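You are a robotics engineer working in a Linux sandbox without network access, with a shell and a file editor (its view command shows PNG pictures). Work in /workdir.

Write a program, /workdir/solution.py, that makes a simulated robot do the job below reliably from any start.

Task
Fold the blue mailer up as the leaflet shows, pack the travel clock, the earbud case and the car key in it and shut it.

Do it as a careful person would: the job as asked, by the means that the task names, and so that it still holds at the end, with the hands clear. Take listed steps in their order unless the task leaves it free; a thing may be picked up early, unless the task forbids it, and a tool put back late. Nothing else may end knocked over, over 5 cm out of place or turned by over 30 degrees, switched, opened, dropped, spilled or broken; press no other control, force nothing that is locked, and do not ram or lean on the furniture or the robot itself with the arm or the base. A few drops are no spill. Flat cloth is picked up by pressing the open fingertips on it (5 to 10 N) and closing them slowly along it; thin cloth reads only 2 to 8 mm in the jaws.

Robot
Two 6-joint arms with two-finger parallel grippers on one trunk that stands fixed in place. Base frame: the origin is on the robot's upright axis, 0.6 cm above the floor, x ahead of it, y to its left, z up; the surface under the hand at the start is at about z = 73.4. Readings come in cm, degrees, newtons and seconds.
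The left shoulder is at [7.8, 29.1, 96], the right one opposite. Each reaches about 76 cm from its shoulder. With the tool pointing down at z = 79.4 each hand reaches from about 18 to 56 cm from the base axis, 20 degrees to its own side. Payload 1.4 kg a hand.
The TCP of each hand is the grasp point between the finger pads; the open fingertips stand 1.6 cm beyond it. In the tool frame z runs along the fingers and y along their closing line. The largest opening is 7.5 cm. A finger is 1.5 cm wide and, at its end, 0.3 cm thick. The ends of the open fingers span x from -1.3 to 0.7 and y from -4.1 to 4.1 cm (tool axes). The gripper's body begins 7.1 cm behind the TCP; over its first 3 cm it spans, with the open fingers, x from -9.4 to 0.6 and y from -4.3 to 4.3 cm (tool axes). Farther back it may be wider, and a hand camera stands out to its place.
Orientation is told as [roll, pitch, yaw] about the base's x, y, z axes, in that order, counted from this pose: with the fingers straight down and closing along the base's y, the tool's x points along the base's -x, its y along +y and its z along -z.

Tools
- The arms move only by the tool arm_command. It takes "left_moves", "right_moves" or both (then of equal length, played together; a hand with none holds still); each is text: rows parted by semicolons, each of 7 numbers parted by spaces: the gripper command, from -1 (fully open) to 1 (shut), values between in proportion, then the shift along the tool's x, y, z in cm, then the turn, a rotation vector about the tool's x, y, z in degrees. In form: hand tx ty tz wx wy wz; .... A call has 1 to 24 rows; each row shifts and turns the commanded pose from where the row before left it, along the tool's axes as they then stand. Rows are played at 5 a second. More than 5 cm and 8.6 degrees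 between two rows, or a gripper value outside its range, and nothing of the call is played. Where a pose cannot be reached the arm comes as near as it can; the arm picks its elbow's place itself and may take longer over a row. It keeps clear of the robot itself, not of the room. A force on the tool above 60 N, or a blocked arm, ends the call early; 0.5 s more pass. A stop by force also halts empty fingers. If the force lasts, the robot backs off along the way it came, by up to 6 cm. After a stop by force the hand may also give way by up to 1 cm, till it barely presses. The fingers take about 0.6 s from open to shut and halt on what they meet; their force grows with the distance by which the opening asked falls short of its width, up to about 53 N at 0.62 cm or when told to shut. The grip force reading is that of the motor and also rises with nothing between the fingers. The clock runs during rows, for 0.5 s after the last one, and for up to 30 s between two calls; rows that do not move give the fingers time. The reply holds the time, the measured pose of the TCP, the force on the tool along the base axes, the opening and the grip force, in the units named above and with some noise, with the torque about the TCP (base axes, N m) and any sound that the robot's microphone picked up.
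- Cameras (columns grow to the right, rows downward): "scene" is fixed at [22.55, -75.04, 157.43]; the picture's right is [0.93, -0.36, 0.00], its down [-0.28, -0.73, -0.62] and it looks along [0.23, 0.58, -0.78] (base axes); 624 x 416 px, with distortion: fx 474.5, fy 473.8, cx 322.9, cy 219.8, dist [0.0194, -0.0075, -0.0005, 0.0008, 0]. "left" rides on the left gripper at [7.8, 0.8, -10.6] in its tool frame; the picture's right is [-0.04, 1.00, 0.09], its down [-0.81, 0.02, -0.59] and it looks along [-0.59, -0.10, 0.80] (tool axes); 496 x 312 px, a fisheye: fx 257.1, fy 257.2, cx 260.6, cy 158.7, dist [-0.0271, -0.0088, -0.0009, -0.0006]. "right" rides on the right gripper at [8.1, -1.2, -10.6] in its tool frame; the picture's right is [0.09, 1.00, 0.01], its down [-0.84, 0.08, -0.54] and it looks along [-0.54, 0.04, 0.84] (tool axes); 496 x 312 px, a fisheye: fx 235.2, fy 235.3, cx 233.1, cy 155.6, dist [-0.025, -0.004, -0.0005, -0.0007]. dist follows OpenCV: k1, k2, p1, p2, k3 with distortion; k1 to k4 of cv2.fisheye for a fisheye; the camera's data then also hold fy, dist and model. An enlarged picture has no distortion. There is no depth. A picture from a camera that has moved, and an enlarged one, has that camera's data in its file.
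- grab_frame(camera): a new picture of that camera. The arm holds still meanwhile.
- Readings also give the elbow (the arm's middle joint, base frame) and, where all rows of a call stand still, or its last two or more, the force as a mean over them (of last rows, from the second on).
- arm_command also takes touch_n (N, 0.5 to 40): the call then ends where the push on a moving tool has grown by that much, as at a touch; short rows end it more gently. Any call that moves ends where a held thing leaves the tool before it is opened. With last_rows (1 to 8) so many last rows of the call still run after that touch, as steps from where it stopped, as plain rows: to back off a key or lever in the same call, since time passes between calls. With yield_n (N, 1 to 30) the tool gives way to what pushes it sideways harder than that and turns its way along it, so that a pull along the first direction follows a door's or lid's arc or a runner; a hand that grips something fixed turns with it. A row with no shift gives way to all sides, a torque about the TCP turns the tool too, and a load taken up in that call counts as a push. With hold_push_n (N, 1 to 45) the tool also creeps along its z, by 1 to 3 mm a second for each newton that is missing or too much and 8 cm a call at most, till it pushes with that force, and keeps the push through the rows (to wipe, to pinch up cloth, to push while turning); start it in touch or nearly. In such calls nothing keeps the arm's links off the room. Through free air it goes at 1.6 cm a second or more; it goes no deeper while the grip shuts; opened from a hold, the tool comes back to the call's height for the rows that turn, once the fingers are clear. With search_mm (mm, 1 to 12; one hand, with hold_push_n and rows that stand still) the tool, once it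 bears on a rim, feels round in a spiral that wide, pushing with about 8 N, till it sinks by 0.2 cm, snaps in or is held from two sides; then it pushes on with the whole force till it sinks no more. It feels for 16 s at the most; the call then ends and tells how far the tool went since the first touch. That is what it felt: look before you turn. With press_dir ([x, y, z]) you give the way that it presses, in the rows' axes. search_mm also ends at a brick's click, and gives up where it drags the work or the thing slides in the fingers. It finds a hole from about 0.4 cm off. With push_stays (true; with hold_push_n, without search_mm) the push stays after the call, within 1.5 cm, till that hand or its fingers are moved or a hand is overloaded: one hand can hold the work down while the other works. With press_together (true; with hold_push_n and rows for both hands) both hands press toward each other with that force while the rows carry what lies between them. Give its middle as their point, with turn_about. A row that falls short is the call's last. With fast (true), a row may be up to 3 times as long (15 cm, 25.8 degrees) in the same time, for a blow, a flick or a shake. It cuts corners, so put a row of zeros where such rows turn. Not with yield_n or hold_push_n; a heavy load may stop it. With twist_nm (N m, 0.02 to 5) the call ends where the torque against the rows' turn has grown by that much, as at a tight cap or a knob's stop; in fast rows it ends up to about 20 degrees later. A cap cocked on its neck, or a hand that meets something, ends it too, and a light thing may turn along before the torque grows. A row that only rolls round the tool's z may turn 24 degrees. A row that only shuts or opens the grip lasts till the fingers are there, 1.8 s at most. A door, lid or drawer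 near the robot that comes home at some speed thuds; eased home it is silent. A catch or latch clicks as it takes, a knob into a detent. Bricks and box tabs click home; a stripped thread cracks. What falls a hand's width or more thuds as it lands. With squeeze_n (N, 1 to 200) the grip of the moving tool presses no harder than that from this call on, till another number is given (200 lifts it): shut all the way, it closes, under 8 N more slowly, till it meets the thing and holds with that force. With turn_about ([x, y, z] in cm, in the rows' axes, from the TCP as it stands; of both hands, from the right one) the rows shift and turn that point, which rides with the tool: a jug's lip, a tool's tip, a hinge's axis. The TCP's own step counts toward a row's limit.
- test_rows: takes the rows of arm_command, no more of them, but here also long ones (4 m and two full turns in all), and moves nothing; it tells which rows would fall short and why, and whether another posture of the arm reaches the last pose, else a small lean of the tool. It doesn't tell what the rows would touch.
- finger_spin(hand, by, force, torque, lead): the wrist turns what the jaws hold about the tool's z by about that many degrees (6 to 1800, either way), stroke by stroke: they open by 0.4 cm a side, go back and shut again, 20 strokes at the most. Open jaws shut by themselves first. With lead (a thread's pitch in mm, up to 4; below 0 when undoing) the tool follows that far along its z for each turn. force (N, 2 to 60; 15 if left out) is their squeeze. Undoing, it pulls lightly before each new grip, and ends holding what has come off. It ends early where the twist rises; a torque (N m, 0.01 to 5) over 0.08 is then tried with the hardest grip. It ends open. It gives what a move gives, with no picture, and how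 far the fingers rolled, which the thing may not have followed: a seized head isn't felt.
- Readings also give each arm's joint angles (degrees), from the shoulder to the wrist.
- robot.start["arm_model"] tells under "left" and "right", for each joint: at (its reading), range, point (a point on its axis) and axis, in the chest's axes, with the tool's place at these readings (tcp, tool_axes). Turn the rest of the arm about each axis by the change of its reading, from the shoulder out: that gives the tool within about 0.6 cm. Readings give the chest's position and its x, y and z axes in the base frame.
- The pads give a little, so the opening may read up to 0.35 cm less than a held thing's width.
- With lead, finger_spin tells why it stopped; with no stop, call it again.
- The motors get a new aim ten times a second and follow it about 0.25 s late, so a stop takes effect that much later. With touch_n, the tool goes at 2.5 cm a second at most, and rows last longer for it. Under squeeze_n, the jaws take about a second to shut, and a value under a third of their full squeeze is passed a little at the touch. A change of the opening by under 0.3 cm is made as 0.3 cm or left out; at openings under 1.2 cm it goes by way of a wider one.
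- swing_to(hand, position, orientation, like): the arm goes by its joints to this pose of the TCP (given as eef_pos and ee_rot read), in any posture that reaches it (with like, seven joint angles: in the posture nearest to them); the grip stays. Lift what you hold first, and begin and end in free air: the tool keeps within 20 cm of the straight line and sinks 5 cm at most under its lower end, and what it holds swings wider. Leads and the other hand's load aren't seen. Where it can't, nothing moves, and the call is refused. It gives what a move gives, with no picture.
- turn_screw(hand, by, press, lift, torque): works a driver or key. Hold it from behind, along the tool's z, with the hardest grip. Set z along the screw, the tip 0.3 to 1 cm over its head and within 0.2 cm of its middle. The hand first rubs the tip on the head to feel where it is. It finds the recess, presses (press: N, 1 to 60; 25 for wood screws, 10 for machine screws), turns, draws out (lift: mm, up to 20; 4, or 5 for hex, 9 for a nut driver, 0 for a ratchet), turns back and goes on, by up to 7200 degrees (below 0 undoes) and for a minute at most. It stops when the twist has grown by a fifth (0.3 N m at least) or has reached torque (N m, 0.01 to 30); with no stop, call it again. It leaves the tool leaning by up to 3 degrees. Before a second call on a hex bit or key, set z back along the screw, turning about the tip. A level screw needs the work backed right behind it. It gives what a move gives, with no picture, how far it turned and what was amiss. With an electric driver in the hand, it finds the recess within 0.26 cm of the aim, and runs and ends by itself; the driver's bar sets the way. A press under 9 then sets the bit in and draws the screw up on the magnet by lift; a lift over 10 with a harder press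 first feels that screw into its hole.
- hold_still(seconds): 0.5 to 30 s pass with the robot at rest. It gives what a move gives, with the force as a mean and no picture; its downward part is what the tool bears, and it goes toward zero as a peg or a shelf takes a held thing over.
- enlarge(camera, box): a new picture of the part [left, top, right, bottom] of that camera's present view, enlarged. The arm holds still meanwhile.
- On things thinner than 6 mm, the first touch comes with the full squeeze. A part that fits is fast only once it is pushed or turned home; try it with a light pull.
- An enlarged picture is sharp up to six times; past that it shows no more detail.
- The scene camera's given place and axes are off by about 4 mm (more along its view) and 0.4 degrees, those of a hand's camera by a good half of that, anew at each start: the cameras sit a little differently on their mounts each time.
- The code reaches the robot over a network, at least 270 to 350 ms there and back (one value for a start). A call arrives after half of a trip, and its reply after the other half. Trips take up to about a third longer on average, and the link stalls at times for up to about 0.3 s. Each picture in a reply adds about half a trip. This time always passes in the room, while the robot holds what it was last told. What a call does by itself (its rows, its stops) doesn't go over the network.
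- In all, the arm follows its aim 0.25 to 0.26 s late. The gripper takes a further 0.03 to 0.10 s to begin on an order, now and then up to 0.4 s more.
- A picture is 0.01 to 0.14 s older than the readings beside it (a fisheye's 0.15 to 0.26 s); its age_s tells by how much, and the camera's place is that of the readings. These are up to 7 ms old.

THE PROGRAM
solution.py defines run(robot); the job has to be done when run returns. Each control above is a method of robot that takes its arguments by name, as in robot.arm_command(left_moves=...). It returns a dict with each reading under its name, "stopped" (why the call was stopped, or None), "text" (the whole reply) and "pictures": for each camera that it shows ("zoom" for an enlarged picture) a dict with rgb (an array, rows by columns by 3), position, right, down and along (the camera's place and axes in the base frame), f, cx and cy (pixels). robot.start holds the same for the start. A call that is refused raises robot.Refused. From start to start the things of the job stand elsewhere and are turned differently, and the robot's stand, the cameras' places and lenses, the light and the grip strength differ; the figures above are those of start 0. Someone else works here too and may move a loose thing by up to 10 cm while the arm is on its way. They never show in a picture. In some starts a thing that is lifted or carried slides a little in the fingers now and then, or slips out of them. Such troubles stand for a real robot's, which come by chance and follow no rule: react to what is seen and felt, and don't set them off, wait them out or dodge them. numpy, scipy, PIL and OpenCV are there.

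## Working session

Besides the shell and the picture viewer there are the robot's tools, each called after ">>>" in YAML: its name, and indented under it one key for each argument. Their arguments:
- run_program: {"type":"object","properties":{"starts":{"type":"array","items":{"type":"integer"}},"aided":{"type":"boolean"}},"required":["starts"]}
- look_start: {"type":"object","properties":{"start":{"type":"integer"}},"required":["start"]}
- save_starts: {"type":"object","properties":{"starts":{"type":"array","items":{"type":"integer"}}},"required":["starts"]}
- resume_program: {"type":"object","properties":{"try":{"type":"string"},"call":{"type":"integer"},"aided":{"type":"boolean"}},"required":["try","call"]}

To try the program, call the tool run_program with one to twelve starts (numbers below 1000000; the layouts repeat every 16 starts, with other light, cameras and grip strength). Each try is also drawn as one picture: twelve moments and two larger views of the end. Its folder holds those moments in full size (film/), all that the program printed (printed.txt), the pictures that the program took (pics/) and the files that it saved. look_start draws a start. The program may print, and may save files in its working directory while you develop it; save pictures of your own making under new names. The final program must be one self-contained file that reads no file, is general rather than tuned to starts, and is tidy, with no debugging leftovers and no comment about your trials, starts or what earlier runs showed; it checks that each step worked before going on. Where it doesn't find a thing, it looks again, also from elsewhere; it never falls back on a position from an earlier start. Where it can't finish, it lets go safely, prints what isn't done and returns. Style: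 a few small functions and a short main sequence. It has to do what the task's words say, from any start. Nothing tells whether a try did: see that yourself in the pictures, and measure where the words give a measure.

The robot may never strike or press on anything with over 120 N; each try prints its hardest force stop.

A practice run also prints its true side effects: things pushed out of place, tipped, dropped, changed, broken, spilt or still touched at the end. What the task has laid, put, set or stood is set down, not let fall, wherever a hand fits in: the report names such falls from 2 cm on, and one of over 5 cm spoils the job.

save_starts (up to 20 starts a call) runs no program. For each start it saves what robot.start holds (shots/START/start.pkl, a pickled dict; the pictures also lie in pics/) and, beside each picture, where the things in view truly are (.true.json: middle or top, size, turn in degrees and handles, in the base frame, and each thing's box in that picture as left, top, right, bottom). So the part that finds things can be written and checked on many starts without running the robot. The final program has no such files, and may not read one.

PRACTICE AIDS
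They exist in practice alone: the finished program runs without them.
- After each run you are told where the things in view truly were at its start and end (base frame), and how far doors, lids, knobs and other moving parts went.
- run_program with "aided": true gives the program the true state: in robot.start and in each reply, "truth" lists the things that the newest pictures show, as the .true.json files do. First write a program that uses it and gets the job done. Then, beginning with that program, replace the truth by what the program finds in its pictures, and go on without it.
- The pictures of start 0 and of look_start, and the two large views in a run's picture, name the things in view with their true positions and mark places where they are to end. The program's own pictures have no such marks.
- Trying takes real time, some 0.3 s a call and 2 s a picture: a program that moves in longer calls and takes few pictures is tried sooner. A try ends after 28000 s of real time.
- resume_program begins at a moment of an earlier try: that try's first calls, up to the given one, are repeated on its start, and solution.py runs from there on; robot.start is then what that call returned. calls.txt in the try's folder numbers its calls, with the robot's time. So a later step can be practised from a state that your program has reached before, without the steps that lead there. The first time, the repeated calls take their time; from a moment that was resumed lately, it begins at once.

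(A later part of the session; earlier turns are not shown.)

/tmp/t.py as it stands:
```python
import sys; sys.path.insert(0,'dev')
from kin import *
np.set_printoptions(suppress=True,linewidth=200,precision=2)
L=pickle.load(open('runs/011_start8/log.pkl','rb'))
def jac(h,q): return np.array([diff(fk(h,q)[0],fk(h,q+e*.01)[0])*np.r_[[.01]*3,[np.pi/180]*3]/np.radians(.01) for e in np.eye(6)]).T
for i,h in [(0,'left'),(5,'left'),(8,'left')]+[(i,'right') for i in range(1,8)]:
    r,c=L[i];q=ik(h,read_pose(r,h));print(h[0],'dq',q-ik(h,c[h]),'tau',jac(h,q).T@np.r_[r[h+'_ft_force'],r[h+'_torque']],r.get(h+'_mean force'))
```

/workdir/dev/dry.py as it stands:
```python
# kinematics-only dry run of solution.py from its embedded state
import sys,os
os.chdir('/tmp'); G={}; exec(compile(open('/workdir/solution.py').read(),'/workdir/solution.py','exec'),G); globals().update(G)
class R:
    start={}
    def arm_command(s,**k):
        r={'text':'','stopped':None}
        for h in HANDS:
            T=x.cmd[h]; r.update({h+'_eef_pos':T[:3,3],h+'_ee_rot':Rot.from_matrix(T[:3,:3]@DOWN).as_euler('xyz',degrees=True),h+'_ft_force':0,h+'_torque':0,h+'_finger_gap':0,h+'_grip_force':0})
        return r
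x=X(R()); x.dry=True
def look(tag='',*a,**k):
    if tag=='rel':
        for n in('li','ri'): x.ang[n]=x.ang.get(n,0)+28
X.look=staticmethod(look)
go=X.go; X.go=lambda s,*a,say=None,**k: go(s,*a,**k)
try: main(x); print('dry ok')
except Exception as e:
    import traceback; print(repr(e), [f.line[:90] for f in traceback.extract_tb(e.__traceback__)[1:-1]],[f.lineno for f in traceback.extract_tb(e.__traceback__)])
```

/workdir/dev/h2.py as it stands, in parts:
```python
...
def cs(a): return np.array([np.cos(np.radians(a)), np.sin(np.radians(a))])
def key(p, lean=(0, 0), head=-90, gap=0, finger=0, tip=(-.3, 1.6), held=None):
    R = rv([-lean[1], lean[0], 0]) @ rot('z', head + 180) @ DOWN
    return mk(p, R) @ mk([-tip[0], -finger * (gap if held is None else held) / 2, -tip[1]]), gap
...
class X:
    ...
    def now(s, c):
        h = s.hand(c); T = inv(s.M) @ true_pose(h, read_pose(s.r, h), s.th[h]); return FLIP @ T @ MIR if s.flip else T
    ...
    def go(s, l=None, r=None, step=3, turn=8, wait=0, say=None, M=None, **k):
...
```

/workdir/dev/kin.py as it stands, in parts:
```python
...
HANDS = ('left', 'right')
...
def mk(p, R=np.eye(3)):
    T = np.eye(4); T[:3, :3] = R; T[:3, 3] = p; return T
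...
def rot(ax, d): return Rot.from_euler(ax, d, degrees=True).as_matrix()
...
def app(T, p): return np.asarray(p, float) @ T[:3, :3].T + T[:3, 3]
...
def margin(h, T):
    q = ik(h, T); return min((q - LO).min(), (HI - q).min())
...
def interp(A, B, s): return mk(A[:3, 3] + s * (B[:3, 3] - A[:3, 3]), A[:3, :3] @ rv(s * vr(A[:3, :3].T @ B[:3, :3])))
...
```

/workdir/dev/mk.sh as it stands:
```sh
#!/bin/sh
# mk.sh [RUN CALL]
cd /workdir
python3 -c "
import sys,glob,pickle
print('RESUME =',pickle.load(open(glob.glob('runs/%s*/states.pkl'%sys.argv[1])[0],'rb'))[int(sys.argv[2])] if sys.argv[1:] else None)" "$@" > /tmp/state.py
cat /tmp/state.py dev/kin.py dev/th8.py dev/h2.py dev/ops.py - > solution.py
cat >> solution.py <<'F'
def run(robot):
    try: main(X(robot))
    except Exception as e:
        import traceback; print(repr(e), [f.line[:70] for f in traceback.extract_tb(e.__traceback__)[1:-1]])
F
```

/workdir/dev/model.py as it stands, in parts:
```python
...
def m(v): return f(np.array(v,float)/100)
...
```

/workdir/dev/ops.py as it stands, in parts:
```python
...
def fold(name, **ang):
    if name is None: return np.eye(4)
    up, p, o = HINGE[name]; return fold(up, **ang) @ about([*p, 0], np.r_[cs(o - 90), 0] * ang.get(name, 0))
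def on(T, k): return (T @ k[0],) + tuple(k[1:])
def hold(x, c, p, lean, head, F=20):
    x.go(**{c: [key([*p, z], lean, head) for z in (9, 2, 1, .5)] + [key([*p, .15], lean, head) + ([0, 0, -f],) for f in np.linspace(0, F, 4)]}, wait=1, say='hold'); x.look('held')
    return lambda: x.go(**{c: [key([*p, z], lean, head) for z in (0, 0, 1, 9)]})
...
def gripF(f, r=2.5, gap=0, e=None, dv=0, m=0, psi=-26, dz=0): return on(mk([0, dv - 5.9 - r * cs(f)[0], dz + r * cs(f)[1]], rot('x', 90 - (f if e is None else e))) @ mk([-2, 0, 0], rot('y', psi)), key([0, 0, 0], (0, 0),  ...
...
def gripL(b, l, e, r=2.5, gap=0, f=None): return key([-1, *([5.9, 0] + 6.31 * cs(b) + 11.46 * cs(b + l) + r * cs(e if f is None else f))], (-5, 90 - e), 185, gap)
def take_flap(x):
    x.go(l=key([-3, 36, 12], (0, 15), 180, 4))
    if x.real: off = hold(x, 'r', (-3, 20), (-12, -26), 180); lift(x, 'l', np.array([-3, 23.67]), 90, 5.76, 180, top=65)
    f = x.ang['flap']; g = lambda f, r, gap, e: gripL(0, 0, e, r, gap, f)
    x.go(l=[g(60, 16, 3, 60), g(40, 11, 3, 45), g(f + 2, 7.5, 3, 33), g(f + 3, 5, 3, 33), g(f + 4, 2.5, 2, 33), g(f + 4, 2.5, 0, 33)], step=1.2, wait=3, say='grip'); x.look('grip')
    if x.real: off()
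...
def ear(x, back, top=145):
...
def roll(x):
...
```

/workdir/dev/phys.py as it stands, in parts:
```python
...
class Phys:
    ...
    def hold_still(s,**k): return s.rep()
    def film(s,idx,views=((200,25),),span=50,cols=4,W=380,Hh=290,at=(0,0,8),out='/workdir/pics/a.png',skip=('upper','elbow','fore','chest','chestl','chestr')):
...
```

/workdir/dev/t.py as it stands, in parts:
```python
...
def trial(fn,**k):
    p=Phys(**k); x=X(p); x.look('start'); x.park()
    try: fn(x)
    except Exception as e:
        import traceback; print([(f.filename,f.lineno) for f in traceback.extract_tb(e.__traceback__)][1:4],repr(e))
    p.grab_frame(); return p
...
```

```bash
cd /workdir/dev; cat t.py; cat phys.py | head -150; cat model.py | head -90
```

```text
import sys,time; sys.path.insert(0,'/workdir/dev')
from phys import *
for n in('th8','h2','ops'): exec(compile(open('/workdir/dev/%s.py'%n).read(),n,'exec'))
def trial(fn,**k):
    p=Phys(**k); x=X(p); x.look('start'); x.park()
    try: fn(x)
    except Exception as e:
        import traceback; print([(f.filename,f.lineno) for f in traceback.extract_tb(e.__traceback__)][1:4],repr(e))
    p.grab_frame(); return p
RESUME=None
"""physics stand-in on my own model"""
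from sim import *
import copy

class Phys:
    class Refused(Exception): pass
    def __init__(s,xy=(38,-5),yaw=0,ang={},ratio=.6,zt=73.35,**k):
        s.mo=mo=build(zt,**k); s.d=d=mujoco.MjData(mo); s.H=hulls(mo); s.ratio=ratio; s.zt=zt
        s.start=start(8); s.T={h:read_pose(s.start,h) for h in HANDS}; s.g={h:-1 for h in HANDS}; s.sq={h:53 for h in HANDS}
        d.joint('box').qpos=[xy[0]/100,xy[1]/100,(zt+.15)/100,np.cos(np.radians(yaw/2)),0,0,np.sin(np.radians(yaw/2))]
        s.hq=np.array([mo.joint(n).qposadr[0] for n in LONG]); s.aq={h:np.array([mo.joint(h[0]+str(j)).qposadr[0] for j in range(6)]) for h in HANDS}
        s.hj=np.array([mo.joint(n).id for n in LONG]); s.k0=mo.jnt_stiffness[s.hj].copy(); a0=np.radians([ang.get(n,0) for n in LONG])/ratio; s.mx=.2+np.maximum(a0,0); s.mn=-.2+np.minimum(a0,0)
        for n,a in ang.items(): d.joint(n).qpos=np.radians(a); mo.qpos_spring[mo.joint(n).qposadr]=np.radians(a)
        for h in HANDS:
            setarm(mo,d,h,s.T[h],7.5); mo.qpos_spring[s.aq[h]]=d.qpos[s.aq[h]]
            for j in range(6): mo.jnt_stiffness[mo.joint(h[0]+str(j)).id]=KP[j]
        s.fq={h:[mo.joint(h[0]+k).qposadr[0] for k in('f1','f-1')] for h in HANDS}
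        s.L=geoms(mo,'l_'); s.R=geoms(mo,'r_'); s.C=geoms(mo,'chest'); s.names=[mo.geom(i).name for i in range(mo.ngeom)]; s.n=0; s.seen={}; s.frames=[]; s.lock=set(); s.step(.2)
    def step(s,t,q1={}):
        mo,d=s.mo,s.d; n=max(1,round(t/.01)); q0={h:mo.qpos_spring[s.aq[h]].copy() for h in q1}
        for i in range(n):
            for h in q1: mo.qpos_spring[s.aq[h]]=q0[h]+(np.radians(q1[h]-REST)-q0[h])*(i+1)/n
            for h in HANDS: d.qfrc_applied[s.fq[h]]=np.clip(85*(3.75*(1-s.g[h])-100*d.qpos[s.fq[h]].sum())*.6,-s.sq[h],s.sq[h])
            q=d.qpos[s.hq]; s.mx=np.maximum(s.mx,q); s.mn=np.minimum(s.mn,q); m=np.maximum(s.mx,-s.mn)
            mo.qpos_spring[s.hq]=s.ratio*np.where(s.mx>=-s.mn,s.mx-.2,s.mn+.2); mo.jnt_stiffness[s.hj]=s.k0*.2/(m-s.ratio*(m-.2))*np.interp(m,[1,2.5],[1,.6])
            mujoco.mj_step(mo,d,round(.01/mo.opt.timestep))
        for k in 'lr':
            a=[np.degrees(d.joint(k+c).qpos[0]) for c in 'oti']
            if k not in s.lock and a[0]>84 and sum(a)>265:
                s.lock.add(k); print('  [click]',k)
                for c in 'oti': mo.qpos_spring[mo.joint(k+c).qposadr]=np.pi/2; mo.jnt_stiffness[mo.joint(k+c).id]=2
        f=np.zeros(6)
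        for i,c in enumerate(d.contact):
            a,b=sorted([s.names[c.geom1],s.names[c.geom2]],key=lambda n:n[1:2]!='_')
            if a[1:2]=='_':
                mujoco.mj_contactForce(mo,d,i,f)
                if f[0]>.02: s.seen[a+':'+b]=max(s.seen.get(a+':'+b,0),f[0])
        for v in (mindist(mo,d,s.L,s.R,.015),mindist(mo,d,s.L[3:]+s.R[3:],s.C,.015)):
            if v[1]: k='NEAR '+v[1]+':'+v[2]; s.seen[k]=min(s.seen.get(k,9),v[0])
        s.frames.append((s.n,d.qpos.copy()))
    def pose(s): b=s.d.body('base'); return mk(b.xpos*100,b.xmat.reshape(3,3))
    def angles(s): return dict(zip(LONG,np.degrees(s.d.qpos[s.hq])))
    def rep(s):
        r=dict(s.start); r['text']=''; s.n+=1; M=s.pose()
        r['truth']=[dict(name='blue mailer',centre=M[:3,3].round(2),yaw=np.degrees(np.arctan2(M[1,0],M[0,0])),tilt=round(np.degrees(np.arccos(min(1,M[2,2])))),foot_top_z=[s.zt,s.zt+.3])]
        r['truth']+=[dict(name='blue mailer '+LONG[n],now=a,pivot=app(M,[*[p[2] for p in PAN if p[0]==n][0],0])) for n,a in s.angles().items()]
        for h in HANDS:
            t=s.d.site(h); r[h+'_eef_pos']=t.xpos*100; r[h+'_ee_rot']=Rot.from_matrix(t.xmat.reshape(3,3)@DOWN).as_euler('xyz',degrees=True); r[h+'_finger_gap']=round(100*s.d.qpos[s.fq[h]].sum(),2)
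            r[h+'_ft_force']=''; r[h+'_grip_force']=round(-s.d.qfrc_applied[s.fq[h][0]],1)
        return r
    def arm_command(s,squeeze_n=None,**k):
        R={h:[np.array(r.split(),float) for r in k[h+'_moves'].split(';')] for h in HANDS if h+'_moves' in k}
        for i in range(max(map(len,R.values()))):
            for h in R:
                v=R[h][i]; s.T[h]=s.T[h]@mk(v[1:4],rv(v[4:])); s.g[h]=v[0]
                if squeeze_n: s.sq[h]=min(53,squeeze_n)
            s.step(.2,{h:ik(h,s.T[h]) for h in R})
        s.step(.4); return s.rep()
    def grab_frame(s,**k):
        if s.seen: print('    [f%d]'%len(s.frames),' '.join('%s=%.1f'%kv for kv in s.seen.items())); s.seen={}
        return s.rep()
    enlarge=grab_frame
    def hold_still(s,**k): return s.rep()
    def film(s,idx,views=((200,25),),span=50,cols=4,W=380,Hh=290,at=(0,0,8),out='/workdir/pics/a.png',skip=('upper','elbow','fore','chest','chestl','chestr')):
        d=mujoco.MjData(s.mo); ims=[]
        for i in idx:
            d.qpos[:]=s.frames[min(i,len(s.frames)-1)][1]; mujoco.mj_kinematics(s.mo,d)
            for az,el in views:
                im=render(s.mo,d,s.H,d.body('base').xpos*100+at,az,el,span,W,Hh,skip); cv2.putText(im,str(i),(3,14),0,.5,(0,0,0)); ims.append(im)
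        while len(ims)%cols: ims.append(ims[0]*0)
        Image.fromarray(np.vstack([np.hstack(ims[i:i+cols]) for i in range(0,len(ims),cols)])).save(out)
"""my own MuJoCo model of the cell (metres); geometry measured from pictures"""
import numpy as np, mujoco
from kin import *
def f(v): return ' '.join('%.6g'%x for x in np.ravel(v))
def m(v): return f(np.array(v,float)/100)
# panels: name,parent,pivot(u,v),axis,polygon
def panels():
    P=[('base',None,(0,0),None,[(-9.83,-5.9),(9.83,-5.9),(9.83,5.9),(-9.83,5.9)]),
    ('F','base',(0,-5.9),(-1,0,0),[(-9.61,-12.19),(9.61,-12.19),(9.61,-5.9),(-9.61,-5.9)]),
    ('B','base',(0,5.9),(1,0,0),[(-9.61,5.9),(9.61,5.9),(9.61,12.21),(-9.61,12.21)]),
    ('lid','B',(0,12.21),(1,0,0),[(-8.79,12.21),(8.79,12.21),(8.79,23.67),(-8.79,23.67)]),
    ('flap','lid',(0,23.67),(1,0,0),[(-8.26,23.67),(8.26,23.67),(8.26,27.3),(7.97,28.35),(7.1,29.18),(6.05,29.43),(-6.05,29.43),(-7.1,29.18),(-7.97,28.35),(-8.26,27.3)])]
    ear=np.array([(9.48,6.24),(14.6,6.24),(15.03,6.66),(15.03,10.44),(12.5,11.84),(9.48,12.0)])
    for s,n in((-1,'l'),(1,'r')):
        S=np.array([s,1]);a=(0,-s,0)
        P+=[(n+'fe','F',(9.48*s,-9.1),a,ear*[s,-1]),(n+'be','B',(9.48*s,9.1),a,ear*S),
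        (n+'o','base',(9.83*s,0),a,S*[(9.83,-6.06),(16.12,-6.06),(16.12,6.06),(9.83,6.06)]),
        (n+'t',n+'o',(16.12*s,0),a,S*[(16.12,-5.66),(16.82,-5.66),(16.82,5.66),(16.12,5.66)]),
        (n+'i',n+'t',(16.82*s,0),a,S*[(16.82,-5.63),(22.93,-5.32),(22.93,5.32),(16.82,5.63)]),
        (n+'w','lid',(8.69*s,17.8),a,S*[(8.69,12.54),(9.6,12.67),(10.6,13.08),(11.7,13.95),(13,15.45),(14.14,17.38),(14.14,21.15),(8.69,23.03)])]
    return P
PAN=panels()
FING=[[(x,y,z) for z,x0,x1,t in sec for x in(x0,x1) for y in(0,t)] for sec in(
 ((1.6,-.85,.35,.25),(0,-2.3,.4,.6),(-2,-4.2,.45,1.1)),((-2,-4.2,.45,1.1),(-3.8,-6.2,.5,2.)),((-3.8,-6.2,.5,2.),(-5.1,-9.4,.55,2.7),(-6.6,-9.4,.55,2.7)))]
TCP0=np.array([28.11,30,104.37])
def arm(h,meshes,mu=1.2):
    s=1 if h=='left' else -1;Y=np.array([1,s,1.]);n=h[0];x=''
    tl=lambda p:(TCP0+np.array(p)*[-1,1,-1])*Y
    cyl=lambda nm,a,b,r,t='cylinder':f'<geom name="{n}_{nm}" class="{n}" type="{t}" fromto="{m(np.array(a)*Y)} {m(np.array(b)*Y)}" size="{r/100}"/>'
    box=lambda nm,c,sz,e='':f'<geom name="{n}_{nm}" class="{n}" type="box" pos="{m(c)}" size="{m(sz)}" {e}/>'
    G=['',cyl('upper',(8,30,96),(8,30,122.4),3.3,'capsule'),cyl('fore',(12,30,128.4),(32.5,30,128.4),3.2,'capsule')+cyl('elbow',(8,25.5,122.4),(8,34.5,122.4),3.8),
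       cyl('j4',(32.5,26.7,128.4),(32.5,33.3,128.4),3.1)+cyl('j5',(36,30,121),(42.3,30,121),3.1),cyl('j6',(32.5,30,124),(32.5,30,118.5),2.9),
       cyl('motor',(32.5,30,118.5),(32.5,30,112.8),2.85)+box('plate',tl((-4.4,0,-7.6)),(5,4.3,1))+box('knob',tl((-8.5,0,-9.6)),(1.1,1.6,1.1))
       +box('boom',tl((3,.5,-12)),(4.5,.4,.4))+box('cam',tl((8.4,1,-11.7)),(1.1,1.1,1.1),'euler="0 -36 0"')]
    for j in range(6):
        a=AXES[j]*([1,1,1] if s>0 else [-1,1,-1]);mm,c=MASS[j]
        x+=f'<body name="{n}{j}" gravcomp="1"><inertial pos="{m(np.array(c)*Y)}" mass="{max(mm,.1)}" diaginertia="0.001 0.001 0.001"/><joint name="{n}{j}" pos="{m(PIV[j]*Y)}" axis="{f(a)}" armature="{.03 if j<3 else .005}" damping="{5 if j<3 else 1.5}" frictionloss="{.3 if j<3 else .1}"/>'+G[j]
    x+=f'<site name="{h}" pos="{m(TCP0*Y)}" xyaxes="-1 0 0 0 1 0"/>'
    for k in(1,-1):
        x+=f'<body name="{n}f{k}" gravcomp="1"><inertial pos="{m(tl((-2,0,-3)))}" mass=".05" diaginertia="1e-4 1e-4 1e-4"/><joint name="{n}f{k}" type="slide" axis="0 {k} 0" range="0 .0375" armature=".5" damping="60"/>'
        for i,V in enumerate(FING):
            meshes.append(f'<mesh name="{n}f{k}{i}" vertex="{m(TCP0*Y+np.array(V)*[-1,k,-1])}"/>');x+=f'<geom name="{n}_fing{"+" if k>0 else "-"}{i}" class="{n}" type="mesh" mesh="{n}f{k}{i}" friction="{mu} .005 .0001"/>'
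        x+='</body>'
    return x+'</body>'*6
WID={'F':19,'B':19,'lid':17.5,'flap':16.5,'fe':5.8,'be':5.8,'o':12,'t':11.3,'i':11.3,'w':10.5}
def build(zt=74.,mu=1.5,mucard=.4,mutable=.4,dens=160,dt=.002,kk=.065,lo=-90):
    meshes=[]
    def body(nm):
        _,par,pv,ax,poly=[p for p in PAN if p[0]==nm][0];poly=np.array(poly,float)
        if nm[1:]=='i': poly[1:3,0]*=22.85/22.93
        meshes.append(f'<mesh name="p{nm}" vertex="{m([(u,v,z) for u,v in poly for z in(-.148,.148)])}"/>')
        x=f'<body name="{nm}">'+(f'<joint name="{nm}" pos="{m([*pv,0])}" axis="{f(ax)}" armature="2e-5" damping="3e-3" stiffness="{kk*WID[nm[1:] if nm[0] in "lr" and nm!="lid" else nm]}" range="{lo} 178"/>' if par else '<freejoint name="box"/>')
        x+=f'<geom name="{nm}" class="card" type="mesh" mesh="p{nm}"/>'
        return x+''.join(body(p[0]) for p in PAN if p[1]==nm)+'</body>'
    w=arm('left',meshes,mu)+arm('right',meshes,mu)+body('base')
    return mujoco.MjModel.from_xml_string(f'''<mujoco><option timestep="{dt}" integrator="implicitfast" cone="elliptic" impratio="10"><flag multiccd="enable"/></option>
<default><geom solref=".004 1" solimp=".99 .999 .001"/><default class="l"><geom contype="2" conaffinity="1" friction=".5" rgba=".35 .3 .3 1"/></default><default class="r"><geom contype="4" conaffinity="1" friction=".5" rgba=".3 .35 .3 1"/></default>
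<default class="card"><geom density="{dens}" friction="{mucard}" rgba=".25 .45 .8 1"/></default></default><asset>{"".join(meshes)}</asset>
<worldbody><geom name="table" type="box" pos="{m([55,0,zt-2])}" size="{m([35,70,2])}" friction="{mutable}" rgba=".75 .6 .45 1"/><geom name="chest" type="box" pos="{m([3,0,82])}" size="{m([13.5,41,3])}" contype="0" conaffinity="0" rgba=".2 .2 .2 1"/><geom name="chestl" type="cylinder" pos=".06 .3 .91" size=".05 .08" contype="0" conaffinity="0" rgba=".2 .2 .2 1"/><geom name="chestr" type="cylinder" pos=".06 -.3 .91" size=".05 .08" contype="0" conaffinity="0" rgba=".2 .2 .2 1"/>{w}</worldbody>
<equality><joint joint1="lf1" joint2="lf-1" solref=".004 1"/><joint joint1="rf1" joint2="rf-1" solref=".004 1"/></equality></mujoco>''')
def setarm(mo,d,h,T,gap=0):
    for j,q in enumerate(ik(h,T)-REST): d.joint(h[0]+str(j)).qpos=np.radians(q)
    for k in('f1','f-1'): d.joint(h[0]+k).qpos=gap/200
def geoms(mo,pre): return [i for i in range(mo.ngeom) if mo.geom(i).name.startswith(pre)]
from scipy.optimize import nnls
def verts(mo,i):
    t=mo.geom_type[i];s=mo.geom_size[i]
    if t==7: k=mo.geom_dataid[i];return mo.mesh_vert[mo.mesh_vertadr[k]:][:mo.mesh_vertnum[k]]
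    if t==6: return np.array([(a,b,c) for a in(-1,1) for b in(-1,1) for c in(-1,1)])*s
    return np.array([(s[0]*np.cos(a),s[0]*np.sin(a),z*s[1]) for a in np.arange(16)*np.pi/8 for z in(-1,1)])
_V={}
def wverts(mo,d,i):
    if i not in _V: _V[i]=verts(mo,i)
    return 100*(_V[i]@d.geom_xmat[i].reshape(3,3).T+d.geom_xpos[i])
def cdist(A,B):
    c=A.mean(0);Mx=np.zeros((5,len(A)+len(B)));Mx[:3,:len(A)]=(A-c).T;Mx[:3,len(A):]=-(B-c).T;Mx[3,:len(A)]=1e3;Mx[4,len(A):]=1e3
    return nnls(Mx,np.array([0,0,0,1e3,1e3]),maxiter=1000)[1]
def mindist(mo,d,A,B,mx=.08):
    best=(mx*100,'','');A=np.array(A);B=np.array(B)
    D=100*(np.linalg.norm(d.geom_xpos[A][:,None]-d.geom_xpos[B],axis=2)-mo.geom_rbound[A][:,None]-mo.geom_rbound[B])
    for i,j in zip(*np.nonzero(D<best[0])):
        v=cdist(wverts(mo,d,A[i]),wverts(mo,d,B[j]))
        if v<best[0]: best=(v,mo.geom(A[i]).name,mo.geom(B[j]).name)
    return best
```

```bash
cd /workdir/dev; sed -i 's/armature="2e-5" damping="3e-3" stiffness=/armature="2e-5" damping="3e-3" solreffriction=".004 1" solimpfriction=".99 .999 .001" frictionloss="{.0008*WID[nm[1:] if nm[0] in "lr" and nm!="lid" else nm]}" stiffness=/' model.py
cat >> ops.py <<'E'
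def unhold(x, c='l', p=(-3, 0), lean=(-22, -15), head=-135): x.go(**{c: [key([*p, z], lean, head) for z in (0, 0, 1, 13)]})
def kear(z, gap, F=0): return key([10.4, 0, z], (25, 0), 180, gap, tip=(-3.2, -.25)) + ([0, 0, -F],)
def press_ears(x):
    x.go(r=[kear(14, 7.5), kear(7.5, 7.5)], wait=1)
    x.go(r=[kear(6.4, 7.5, 2)], step=.5, wait=1, say='on'); x.look('on')
    x.go(r=[kear(z, g, 4) for z, g in ((6.3, 6.5), (6.15, 5.5), (5.9, 4.5), (5.6, 3.5), (5.3, 2.7))], step=.5, wait=2, say='drawn'); x.look('drawn')
E
cat > /tmp/m.py <<'E'
def main(x):
    if x.real: x.go(r=key([26, 0, 16], (15, 0), -90)); unhold(x); x.go(l=key([-26, 0, 14], (-15, 0), -90)); x.flip = False
    hold(x, 'l', (-3, 0), (-22, -15), -135, F=12); ear(x, 1); ear(x, 0); press_ears(x)
    unhold(x); x.go(l=key([-20, 0, 17], (-5, -15), -100, 6)); x.flip = True; x.look(); roll(x)
E
python3 - <<'E'
from t import *; exec(open('/tmp/m.py').read())
p=trial(main,xy=(39.3,0),yaw=-92,ang=dict(F=70,B=68,lfe=74,lbe=72,lo=40,li=46,flap=-24))
n=len(p.frames); p.film([n-95,n-80,n-50,n-1],views=((180,15),(270,15)),span=45)
E
```

```text
LOOK start [39.3  0. ] 73.5 -92.0 tilt 0 B=68 F=70 flap=-24 lbe=72 lfe=74 li=46 lo=40 #2
   hold l tip [-3.26 -0.31  0.44] lag [ 1.7 -1.7  1.8 -4.2 -3.4  0. ] F  T [0.0, 0.02, -0.02] gap -0.01 -0.4
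    [f25] l_fing+0:base=21.1
LOOK held [39.33 -0.02] 73.51 -92.0 tilt 0 B=67 #5
    [f39] l_fing+0:base=21.2 r_fing+0:rbe=7.1
LOOK at [39.31  0.07] 73.51 -92.1 tilt 0 B=64 #7
   90 r tip [10.72  2.2   3.15] lag [-0.5 -0.6 -0.3 -1.6  0.6  1. ] F  T [0.02, -0.01, 0.01] gap -0.01 -0.3
    [f48] l_fing+0:base=24.7 r_fing+0:rbe=2.7 r_plate:rw=7.7
LOOK  [39.5   0.21] 73.51 -91.1 tilt 0 B=73 lbe=73 rbe=82 #9
   top r tip [6.18 2.88 2.55] lag [-0.6  0.   0.   0.2  1.   1.2] F  T [0.02, -0.01, 0.01] gap -0.0 -0.2
    [f60] l_fing+0:base=24.7 r_plate:rw=3.3 r_fing+0:rbe=1.4
LOOK  [39.53  0.23] 73.51 -90.9 tilt 0 B=69 rbe=137 #11
    [f75] l_fing+0:base=23.8 r_fing+0:rbe=1.0
LOOK rbe [39.57  0.24] 73.51 -90.7 tilt 0 B=63 rbe=83 #13
    [f90] l_fing+0:base=22.1 r_fing-0:table=336.3
LOOK at [39.6   0.24] 73.51 -90.6 tilt 0  #15
   90 r tip [10.78 -2.48  2.71] lag [-0.2 -0.7 -0.4 -2.2  0.1  0. ] F  T [0.02, -0.01, 0.01] gap -0.0 -0.1
    [f99] r_fing-0:table=25.3 l_fing+0:base=31.6 r_fing+0:rfe=2.2
LOOK  [39.7   0.24] 73.51 -90.0 tilt 0 B=64 F=74 rbe=82 rfe=83 #17
   top r tip [ 6.82 -3.48  1.96] lag [ 0.  -0.6 -0.5 -2.   0.1 -0.6] F  T [0.02, -0.01, 0.01] gap 0.0 0.2
    [f107] l_fing+0:base=20.0 r_fing+0:rfe=1.7 r_fing-0:rfe=2.4
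LOOK  [39.74  0.29] 73.51 -89.8 tilt 0 lfe=78 lo=39 rfe=143 #19
    [f119] l_fing+0:base=23.4 r_fing-0:rfe=1.1
LOOK rfe [39.74  0.3 ] 73.51 -89.9 tilt 0 F=65 rfe=85 #21
   on r tip [ 7.11 -0.15  5.92] lag [ 0.   0.2  0.4  1.   0.1 -0. ] F  T [0.02, -0.01, 0.01] gap 7.49 -0.0
    [f134] l_fing+0:base=23.0 r_fing-0:rfe=2.9
LOOK on [39.74  0.31] 73.5 -89.8 tilt 0 B=65 F=69 lfe=77 rbe=81 rfe=87 #24
   drawn r tip [7.51 0.08 4.34] lag [ 0.4  0.2  0.3  0.8 -0.8 -0.3] F  T [0.02, -0.01, 0.01] gap 2.69 -0.6
    [f143] l_fing+0:base=19.4 r_fing-0:rfe=4.7 r_fing+0:rbe=3.7
LOOK drawn [39.7  0.3] 73.51 -90.0 tilt 0 F=70 rfe=85 #26
    [f159] l_fing+0:base=9.0 r_fing-0:rfe=1.6 r_fing+0:rbe=0.3 NEAR l_plate:r_cam=1.2
LOOK  [39.64  0.3 ] 73.51 -90.3 tilt 0  #29
    [f164] r_fing+0:rbe=0.5 r_fing-0:rfe=1.0
LOOK at [39.63  0.3 ] 73.51 -90.3 tilt 0 rfe=84 #31
   180 r tip [ 8.75 -0.32  7.39] lag [ 0.2  0.2  0.1  0.7 -0.4 -0.7] F  T [0.0, 0.02, -0.02] gap 5.99 -0.6
    [f172] l_fing-0:li=2.8 r_fing+0:rbe=0.9 r_fing-0:rfe=1.1
LOOK  [39.72  0.16] 73.51 -91.1 tilt 0 lbe=91 lfe=91 li=81 lo=91 lt=9 #33
   225 r tip [ 7.82 -0.21  5.03] lag [ 0.3 -0.3  1.1 -0.5 -0.8 -0.3] F  T [0.0, 0.02, -0.02] gap 3.95 -1.1
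    [f178] l_fing-0:li=13.9 r_fing+0:rbe=1.8 r_fing-0:rfe=1.4
LOOK  [39.91  0.09] 73.51 -92.1 tilt 0 F=71 lbe=94 lfe=94 li=109 lo=92 lt=13 rbe=82 rfe=85 #35
   268 r tip [8.18 0.33 4.85] lag [ 0.7 -1.2  2.6 -2.7 -1.8 -0.8] F  T [0.0, 0.02, -0.02] gap 3.12 53.0
    [f188] l_fing+0:lo=55.1 l_fing-0:li=64.0 l_fing+0:lt=6.4 r_fing-0:rfe=3.5 r_fing+0:rbe=0.7
LOOK  [40.49 -0.16] 73.5 -93.4 tilt 0 lbe=89 lfe=90 li=117 lo=90 lt=15 #37
   shut r tip [8.25 0.12 4.83] lag [ 0.5 -1.2  2.6 -3.1 -1.1 -0.2] F  T [0.0, 0.02, -0.02] gap 3.04 53.0
    [f193] l_fing+0:lo=55.1 l_fing-0:li=66.2 r_fing-0:rfe=4.6
LOOK  [40.82 -0.4 ] 73.5 -94.4 tilt 0 F=72 lt=16 rfe=86 #39
```

View /workdir/pics/a.png

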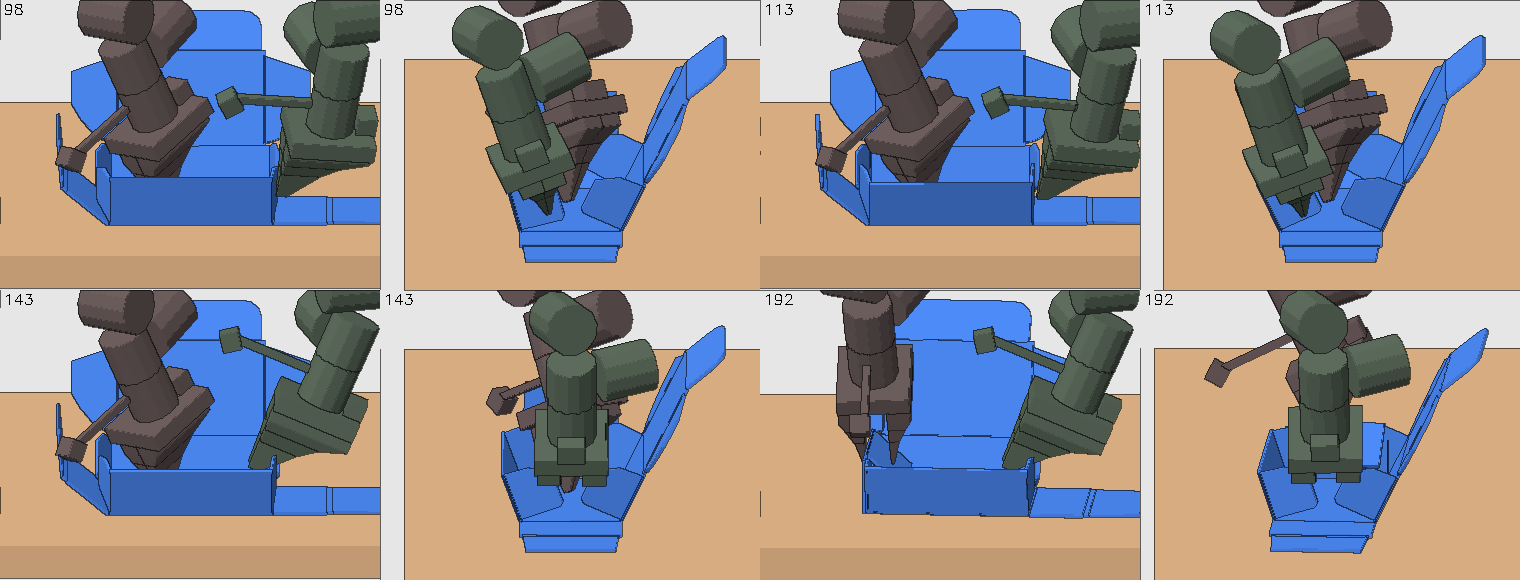

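```bash
cd /workdir/dev; grep -n "#5[2-8]" ../runs/033_start8/printed.txt; cat > /tmp/m.py <<'E'
def main(x):
    print(x.now('l')[:3,3], x.now('r')[:3,3], x.M[:2,3], x.flip)
    x.go(r=key([-2, -14, 12], (-8, -15), 180)); hold(x, 'l', (-3, 14), (-5, 25), 180, F=12)
    k = lambda a, F=0, side=-1, up=0: key(app(fold('F', F=a), [-3, -11.1, .3 * side]) + [0, 0, up], (-8, np.interp(a, [60, 130], [-35, -8]) if side < 0 else 0), 180) + ([0, .2 * F, -F],)
    x.go(r=[k(60, up=8), k(60)] + [k(a) for a in np.linspace(70, 135, 9)], wait=1, say=135); x.look()
    for a, F in ((143, 8), (148, 16), (153, 24), (157, 30)):
        x.go(r=[k(a, F)], step=.3, wait=1, say=a); x.look()
    x.go(r=[k(a) for a in np.linspace(140, 60, 12)]); x.look('rest')
    x.robot.hold_still(seconds=20); x.look('later')
    x.go(r=[k(60, up=4), k(110, 0, 1, 4), k(110, 0, 1)] + [k(a, 0, 1) for a in (90, 75, 60)], wait=1); x.look('out')
    x.go(r=[k(a, 0, 1) for a in (70, 80, 90, 110)]); x.look('rest')
    x.go(r=[k(110, 0, 1, 4), k(60, up=4), k(60)] + [k(a) for a in (75, 85, 95)], wait=1); x.look('in')
    x.go(r=[k(a) for a in (85, 75, 60)]); x.look('rest')
E
./mk.sh 033 56 < /tmp/m.py; sed -i 's/^    start={}/    start={}\n    def hold_still(s,**k): pass/' dry.py; python3 dry.py
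```

```text
2:LOOK carried [39.32  2.62] 73.6 -179.1 tilt 0 F=80 #54
3:LOOK free [39.31  2.61] 73.5 -179.2 tilt 0 F=77 #56
[-2.7  22.17 13.44] [-2.65 -8.39 12.03] [39.31  2.61] True
dry ok
```

>>> resume_program:
  try: "033_start8"
  call: 56
  aided: true

```text
start 8: the program ran to its end; ended at 155 s after 25 calls; force stops 0; side effects: lp box lid is still touched; picture: runs/041_start8/film.png
truly, at the start (base frame, cm): blue mailer middle [40.1, 9.6, 73.5], turned -112.0 degrees; travel clock middle [52.6, 41.3, 74.2], turned -87.0 degrees; blue mailer inside top [40.5, 9.4, 73.7], turned -112.0 degrees; earbud case middle [25.8, 42.6, 74.5], turned -94.0 degrees; car key middle [44.0, -30.2, 74.2], turned -148.0 degrees; blue mailer left front ear middle [36.5, 24.2, 73.5], turned to -0.0 degrees (shut 90.0, open 0.0); blue mailer left wall top middle [46.4, 24.8, 73.5], turned to 0.0 degrees (shut 90.0, open 0.0); blue mailer left inner wall middle [47.7, 28.0, 73.5], turned to 0.0 degrees (shut 90.0, open 0.0); blue mailer left outer wall middle [45.1, 21.6, 73.5], turned to -0.0 degrees (shut 90.0, open 0.0); blue mailer front wall middle [31.8, 13.0, 73.5], turned to 0.0 degrees (shut 90.0, open 0.0); blue mailer left back ear middle [53.0, 17.4, 73.5], turned to 0.0 degrees (shut 90.0, open 0.0); blue mailer right inner wall middle [32.6, -8.9, 73.5], turned to 0.0 degrees (shut 90.0, open 0.0); blue mailer right front ear middle [27.3, 1.7, 73.5], turned to -0.0 degrees (shut 90.0, open 0.0); blue mailer back wall middle [48.5, 6.1, 73.5], turned to -0.0 degrees (shut 90.0, open 0.0); blue mailer right wall top middle [33.9, -5.7, 73.5], turned to 0.0 degrees (shut 90.0, open 0.0); blue mailer right outer wall middle [35.2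, -2.5, 73.5], turned to -0.0 degrees (shut 90.0, open 0.0)
truly, at the end (base frame, cm): blue mailer middle [39.3, 2.6, 73.5], turned -179.0 degrees; travel clock middle [52.6, 41.3, 74.2], turned -87.0 degrees; blue mailer inside top [39.3, 2.2, 73.7], turned -179.0 degrees; earbud case middle [25.8, 42.6, 74.5], turned -94.0 degrees; car key middle [44.0, -30.2, 74.2], turned -148.0 degrees; blue mailer lid middle [39.6, -15.3, 73.5], turned to 0.0 degrees (shut 90.0, open 0.0); blue mailer front wall middle [39.2, 8.6, 76.6], turned to 88.6 degrees (shut 90.0, open 0.0); blue mailer back wall middle [39.5, -6.4, 73.5], turned to -0.0 degrees (shut 90.0, open 0.0); blue mailer right lid wing middle [28.6, -15.5, 73.5], turned to 0.5 degrees (shut 90.0, open 0.0); blue mailer right front ear middle [27.5, 9.7, 76.5], turned to -30.3 degrees (shut 90.0, open 0.0); blue mailer right back ear middle [27.3, -6.5, 73.5], turned to 0.6 degrees (shut 90.0, open 0.0); blue mailer tuck flap middle [39.7, -23.8, 73.5], turned to 0.0 degrees (shut 90.0, open 0.0); blue mailer right outer wall middle [26.3, 2.4, 73.5], turned to 0.2 degrees (shut 90.0, open 0.0); blue mailer left lid wing middle [50.6, -15.2, 73.5], turned to 0.5 degrees (shut 90.0, open 0.0); blue mailer left front ear middle [51.0, 10.1, 76.5], turned to -30.4 degrees (shut 90.0, open 0.0); blue mailer left back ear middle [51.6, -6.1, 73.5], turned to 0.5 degrees (shut 90.0, open 0.0)
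truly, parts that move: blue mailer left front ear turns from 90 (shut) to 0 (open) degrees: -0 at the start, -52.4 to -0 on the way, -30.4 at the end; blue mailer left wall top turns from 90 (shut) to 0 (open) degrees: 0 at the start, 0 to 0 on the way, 0 at the end; blue mailer left inner wall turns from 90 (shut) to 0 (open) degrees: 0 at the start, 0 to 0 on the way, 0 at the end; blue mailer left outer wall turns from 90 (shut) to 0 (open) degrees: -0 at the start, -0 to 0.7 on the way, 0.7 at the end; blue mailer front wall turns from 90 (shut) to 0 (open) degrees: 0 at the start, 0 to 156.3 on the way, 88.6 at the end; blue mailer left back ear turns from 90 (shut) to 0 (open) degrees: 0 at the start, 0 to 0.5 on the way, 0.5 at the end; blue mailer right inner wall turns from 90 (shut) to 0 (open) degrees: 0 at the start, 0 to 0 on the way, 0 at the end; blue mailer right front ear turns from 90 (shut) to 0 (open) degrees: -0 at the start, -52.4 to -0 on the way, -30.3 at the end
[-2.7  22.17 13.44] [-2.65 -8.39 12.03] [39.31  2.61] True
   hold l tip [-3.08 14.24  0.03] lag [ 0.2  1.3  1.1  4.1  0.6 -0.3] F [-0.4, -2.6, 17.2] T [0.09, 0.03, 0.02] gap 0.0 36.1
LOOK held [39.31  2.61] 73.5 -179.2 tilt 0  #59
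   135 r tip [-3.01 -2.9   4.1 ] lag [-0.   0.5  0.2 -0.2  0.3  0.4] F [-1.8, 2.8, 3.0] T [0.0, 0.03, -0.03] gap 0.0 39.3
LOOK  [39.31  2.61] 73.5 -179.2 tilt 0 F=127 #61
   143 r tip [-3.05 -2.16  3.27] lag [ 0.4 -0.   0.5 -1.4 -0.4  0.7] F [-0.5, 1.8, 7.9] T [-0.01, -0.01, 0.01] gap 0.0 39.0
LOOK  [39.31  2.61] 73.5 -179.2 tilt 0 F=140 lfe=-9 rfe=-10 #63
   148 r tip [-3.14 -1.9   2.8 ] lag [ 0.8 -0.3  1.  -2.5 -1.3  0.6] F [1.6, 1.2, 16.3] T [0.02, 0.13, 0.02] gap 0.0 39.4
LOOK  [39.31  2.61] 73.5 -179.2 tilt 0 F=146 lfe=-20 rfe=-20 #65
   153 r tip [-3.38 -1.76  2.23] lag [ 1.1 -0.5  1.4 -2.9 -1.6  0.6] F [2.2, 5.0, 26.0] T [0.04, 0.11, -0.06] gap 0.0 39.1
LOOK  [39.31  2.61] 73.5 -179.2 tilt 0 F=150 lfe=-32 rfe=-32 #67
   157 r tip [-3.57 -1.68  1.5 ] lag [ 1.2 -0.7  1.4 -3.2 -1.8  0.7] F [3.3, 4.4, 28.1] T [0.06, 0.15, -0.06] gap 0.0 39.6
LOOK  [39.31  2.61] 73.5 -179.2 tilt 0 F=156 lfe=-52 rfe=-52 #69
LOOK rest [39.31  2.61] 73.5 -179.2 tilt 0 F=90 lfe=-31 rfe=-31 #71
LOOK later [39.31  2.61] 73.5 -179.2 tilt 0  #73
LOOK out [39.31  2.61] 73.8 -179.2 tilt 1 F=69 lid=1 #75
LOOK rest [39.31  2.61] 73.6 -179.2 tilt 1 F=74 #77
LOOK in [39.31  2.61] 73.6 -179.2 tilt 1 F=89 lid=0 #79
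LOOK rest [39.31  2.61] 73.5 -179.2 tilt 0  #81
```

```bash
cd /workdir/dev; cat >> t.py <<'E'
def grid(keys,xs=(36,39,42),ys=(-10,-5,0,5,10,15),yaws=(-20,0,20)):
    for yaw in yaws:
        print('yaw',yaw,' | '.join(' '.join('%3.0f'%min(margin(HANDS[c=='r'],mk([X,Y,73.5],rot('z',yaw))@k[0]) for c,k in keys) for Y in ys) for X in xs))
E
python3 - <<'E'
from t import *
Y=(-40,-20,0,20,40)
print('flap pinch'); grid([('l',gripL(0,0,33,r)) for r in(2.5,9)],yaws=Y)
print('raise 110'); grid([('l',gripL(b,0,33+.45*b)) for b in np.linspace(0,110,6)],yaws=Y)
print('raise 125'); grid([('l',gripL(b,0,33+.4*b)) for b in np.linspace(0,125,6)],yaws=Y)
print('hold'); grid([('r',key([-2,-3,0],(-8,-42),180)),('r',key([-2,-18,6],(-8,-50),180))],yaws=Y)
k=lambda a: key(app(fold('B',B=a),[-2,11.4,-.3]),(-5,np.interp(a,[55,130],[62,10])),180)
print('push'); grid([('l',k(a)) for a in np.linspace(45,160,6)],yaws=Y)
print('F pinch'); grid([('r',gripF(30,r,0,33)) for r in (2.5,9)],yaws=Y)
print('F fold 110'); grid([('r',gripF(a)) for a in (60,110)],yaws=Y)
print('F fold 146'); grid([('r',gripF(a)) for a in (60,110,146)],yaws=Y)
E
```

```text
flap pinch
yaw -40 -71 -72 -75 -79 -86 -95 | -88 -89 -92 -96 -103 -112 | -106 -107 -109 -114 -121 -130
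yaw -20   4  -7 -26 -34 -43 -52 | -15 -23 -32 -40 -49 -58 | -24 -30 -38 -47 -58 -71
yaw 0  31  31  27  15   4  -9 |  31  31  25  12   0 -15 |  31  31  22   9  -5 -29
yaw 20   9  14  24  34  29  18 |  15  20  29  32  30  19 |  21  26  31  31  31  19
yaw 40 -110 -143 -36   5  18  31 | -123 -90 -32   3  18  31 | -155 -57 -16   4  18  31
raise 110
yaw -40 -54 -53 -55 -58 -63 -70 | -70 -69 -71 -74 -79 -86 | -87 -86 -88 -91 -96 -103
yaw -20  -9  13   3  -9 -27 -36 | -17   3 -16 -25 -33 -42 | -26 -16 -22 -31 -40 -50
yaw 0   6  16  22  25  21   9 | -12  11  18  22  18   5 | -21   1  13  18  14  -0
yaw 20   9  14  21  26  28  29 |  -5  14  20  24  26  27 | -17   7  16  21  24  25
yaw 40 -71 -143 -36  -2  10  22 | -56 -71 -32   0  11  23 | -38 -44 -16   4  14  25
raise 125
yaw -40 -54 -53 -55 -58 -63 -70 | -70 -69 -71 -74 -79 -86 | -87 -86 -88 -91 -96 -103
yaw -20 -14  13   3  -9 -27 -36 | -22   3 -16 -25 -33 -42 | -31 -16 -22 -31 -40 -50
yaw 0 -14  14  22  27  21   9 | -22   5  17  23  18   5 | -31 -15  11  19  14  -0
yaw 20 -13  14  21  27  30  32 | -21   6  18  24  27  30 | -30 -15  11  19  24  27
yaw 40 -71 -143 -36  -1  10  22 | -56 -71 -32   1  11  23 | -38 -44 -16   4  14  25
hold
yaw -40  -7 -14 -13  -5   4  15 |  -2  -8  -6  -0   8  18 |   3  -1   0   5  13  22
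yaw -20  25  17  11  10  13  18 |  31  23  18  17  19  24 |  36  29  25  24  26  31
yaw 0  39  38  38  40  41  43 |  39  37  38  39  42  46 |  38  37  38  39  42  45
yaw 20  15  24  34  38  37  38 |   9  19  28  37  37  38 |   1  12  21  30  37  38
yaw 40 -29 -24 -19 -15 -14 -19 | -36 -31 -26 -26 -28 -33 | -44 -41 -40 -40 -43 -48
push
yaw -40 -12 -14 -12 -16 -22 -34 | -26 -23 -27 -32 -36 -41 | -41 -37 -35 -40 -44 -48
yaw -20  26  26  27  29  18   8 |  26  26  27  23  12   1 |  23  26  27  15   4  -8
yaw 0  37  32  28  26  27  30 |  36  31  28  26  26  29 |  34  31  28  26  26  28
yaw 20  15  14  16  17  21  26 |  22  22  23  23  28  26 |  29  30  30  31  29  26
yaw 40   4  -8 -21 -29 -20   2 |   8  -1  -9 -13  -4   7 |  13   6   0  -1   7  13
F pinch
yaw -40 -143 -68 -15   6  10   7 | -69 -44 -11   8  17  13 | -36 -24  -5  11  21  18
yaw -20 -15 -19 -17  -9   3  14 |  -3  -6  -3   1   9  17 |   7   3   5   9  14  21
yaw 0  23  21  17  16  18  23 |  29  28  25  23  25  29 |  30  34  32  30  31  34
yaw 20  27  27  29  33  37  42 |  28  27  29  32  37  41 |  27  28  29  32  36  40
yaw 40  13  26  27  27  28  30 |   5  18  27  27  28  29 | -12   8  21  27  28  29
F fold 110
yaw -40  10  18  17   4 -20 -36 |  15  23  14  -1 -22 -43 |  21  22  11 -14 -29 -50
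yaw -20  11  16  23  22   7 -21 |  17  22  29  20   1 -27 |  24  28  30  17 -13 -33
yaw 0  22  24  29  36  30  13 |  29  31  35  41  29 -10 |  37  38  42  40  26 -16
yaw 20  39  40  43  48  52  40 |  47  48  50  55  51  33 |  54  56  58  59  49  23
yaw 40  37  46  53  56  58  55 |  44  51  53  55  57  48 |  50  51  52  54  57  40
F fold 146
yaw -40 -23 -43 -54 -66 -84 -109 | -37 -47 -58 -70 -93 -118 | -41 -52 -63 -79 -103 -128
yaw -20  -3 -21 -41 -54 -69 -95 |  -7 -32 -44 -57 -77 -103 | -13 -35 -47 -62 -85 -111
yaw 0  22   8 -11 -34 -48 -73 |  23   7 -21 -35 -54 -79 |  23   6 -22 -37 -60 -85
yaw 20  28  29  30  12 -19 -43 |  28  29  29  13 -22 -46 |  28  28  29  13 -26 -50
yaw 40  32  30  29  29  28  13 |  34  32  30  29  29   7 |  36  33  31  30  29  -9
```

```bash
cd /workdir/dev; cat >> ops.py <<'E'
HB = ((-2, -3), (-8, -42), 180)
def back_wall(x, top=118):
    hold(x, 'r', *HB, F=13)
    for b0, b1 in ((0, 40), (40, 90), (90, top)):
        x.go(l=[gripL(b, 0, 33 + .47 * b) + ([0, *(1.3 * cs(b + 90) + np.interp(b, [30, 90], [5, 2]) * cs(b))],) for b in np.linspace(b0, b1, 9)], step=2, say='B'); x.look()
    x.go(l=[on(mk([0, 0, .5]), gripL(b, 0, 48 + .35 * b)) for b in np.linspace(top, 62, 6)] + [gripL(62, 0, 75, 2.5, 6)] * 3 + [gripL(62, 0, 70, 9, 6)]); x.look('free')
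def press_back(x):
    k = lambda a, F=0, back=0: on(mk([0, back, .4 * back]), key(app(fold('B', B=a), [-2, 11.2, -.3]), (-5, np.interp(a, [55, 135], [62, 8])), 180)) + ([0, -.2 * F, -F],)
    x.go(l=[key([-2, 29, 23], (-5, 40), 180), k(45, 0, 17), k(45)]); x.look('at')
    x.go(l=[k(a) for a in np.linspace(55, 132, 10)], wait=1, say=132); x.look()
    x.go(r=[key([-2, v, z], (-8, l), 180) for v, z, l in ((-3, 0, -42), (-3, 1, -42), (-9, 4, -45), (-18, 6, -45))]); x.look('out')
    for a, F in ((143, 6), (150, 16), (157, 22), (163, 25)):
        x.go(l=[k(a, F)], step=.3, wait=1, say=a); x.look()
    x.go(l=[k(a) for a in np.linspace(145, 65, 12)] + [k(65, 0, 8)]); x.look('rest')
E
cat > /tmp/m.py <<'E'
def main(x):
    take_flap(x); back_wall(x); press_back(x)
E
python3 - <<'E'
from t import *; exec(open('/tmp/m.py').read())
p=trial(main,xy=(38,-1),yaw=8,ang=dict(F=27,flap=30))
n=len(p.frames); print(n); p.film([95,112,125,135,145,155,175,n-1],views=((188,8),),span=75)
E
```

```text
LOOK start [38. -1.] 73.5 8.0 tilt 0 F=27 flap=30 #2
   grip l tip [-1.02 25.71  1.46] lag [-0.  -0.   0.1 -0.2 -0.6 -0.4] F  T [0.0, 0.02, -0.02] gap 0.29 14.8
    [f37] l_fing+0:flap=4.8 l_fing-0:flap=4.9
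LOOK grip [40.14 -0.76] 73.54 11.3 tilt 0 flap=33 #6
   hold r tip [-2.34 -3.12  0.36] lag [ 0.1  2.   2.8  8.5  2.3 -0.1] F  T [0.02, -0.01, 0.01] gap -0.04 -2.0
    [f56] l_fing+0:flap=7.7 l_fing-0:flap=6.6 r_fing-0:base=16.6
LOOK held [40.34 -0.62] 73.5 11.5 tilt 0  #8
   B l tip [-1.37 21.68 13.01] lag [-0.5  0.5 -0.6  2.5 -1.1 -3.1] F  T [0.0, 0.02, -0.02] gap 0.29 14.9
    [f66] l_fing+0:flap=12.7 l_fing-0:flap=15.4 r_fing-0:base=18.4
LOOK  [40.44 -0.49] 73.59 11.1 tilt 1 B=33 flap=14 lid=6 #10
   B l tip [-1.46  7.23 20.27] lag [-0.9  1.3 -0.3  3.5  0.5 -4.4] F  T [0.0, 0.02, -0.02] gap 0.31 15.6
    [f84] l_fing+0:flap=14.8 l_fing-0:flap=16.4 r_fing-0:base=15.9
LOOK  [40.52 -0.45] 73.51 10.7 tilt 0 B=86 flap=-12 lid=2 #12
   B l tip [-1.6  -1.79 18.58] lag [-1.1  1.6  0.1  3.5  1.7 -4.7] F  T [0.0, 0.02, -0.02] gap 0.29 15.0
    [f94] l_fing+0:flap=15.4 l_fing-0:flap=14.7 r_fing-0:base=15.2
LOOK  [40.5  -0.46] 73.51 11.0 tilt 0 B=116 flap=-26 lid=-1 #14
   margin left -0.8 (0, [41.0, 55.0, 32.0, 89.0, 94.0, 57.0]) 17
[('<string>', 2), ('ops', 114), ('h2', 68)] Exception('unreachable')
94
```

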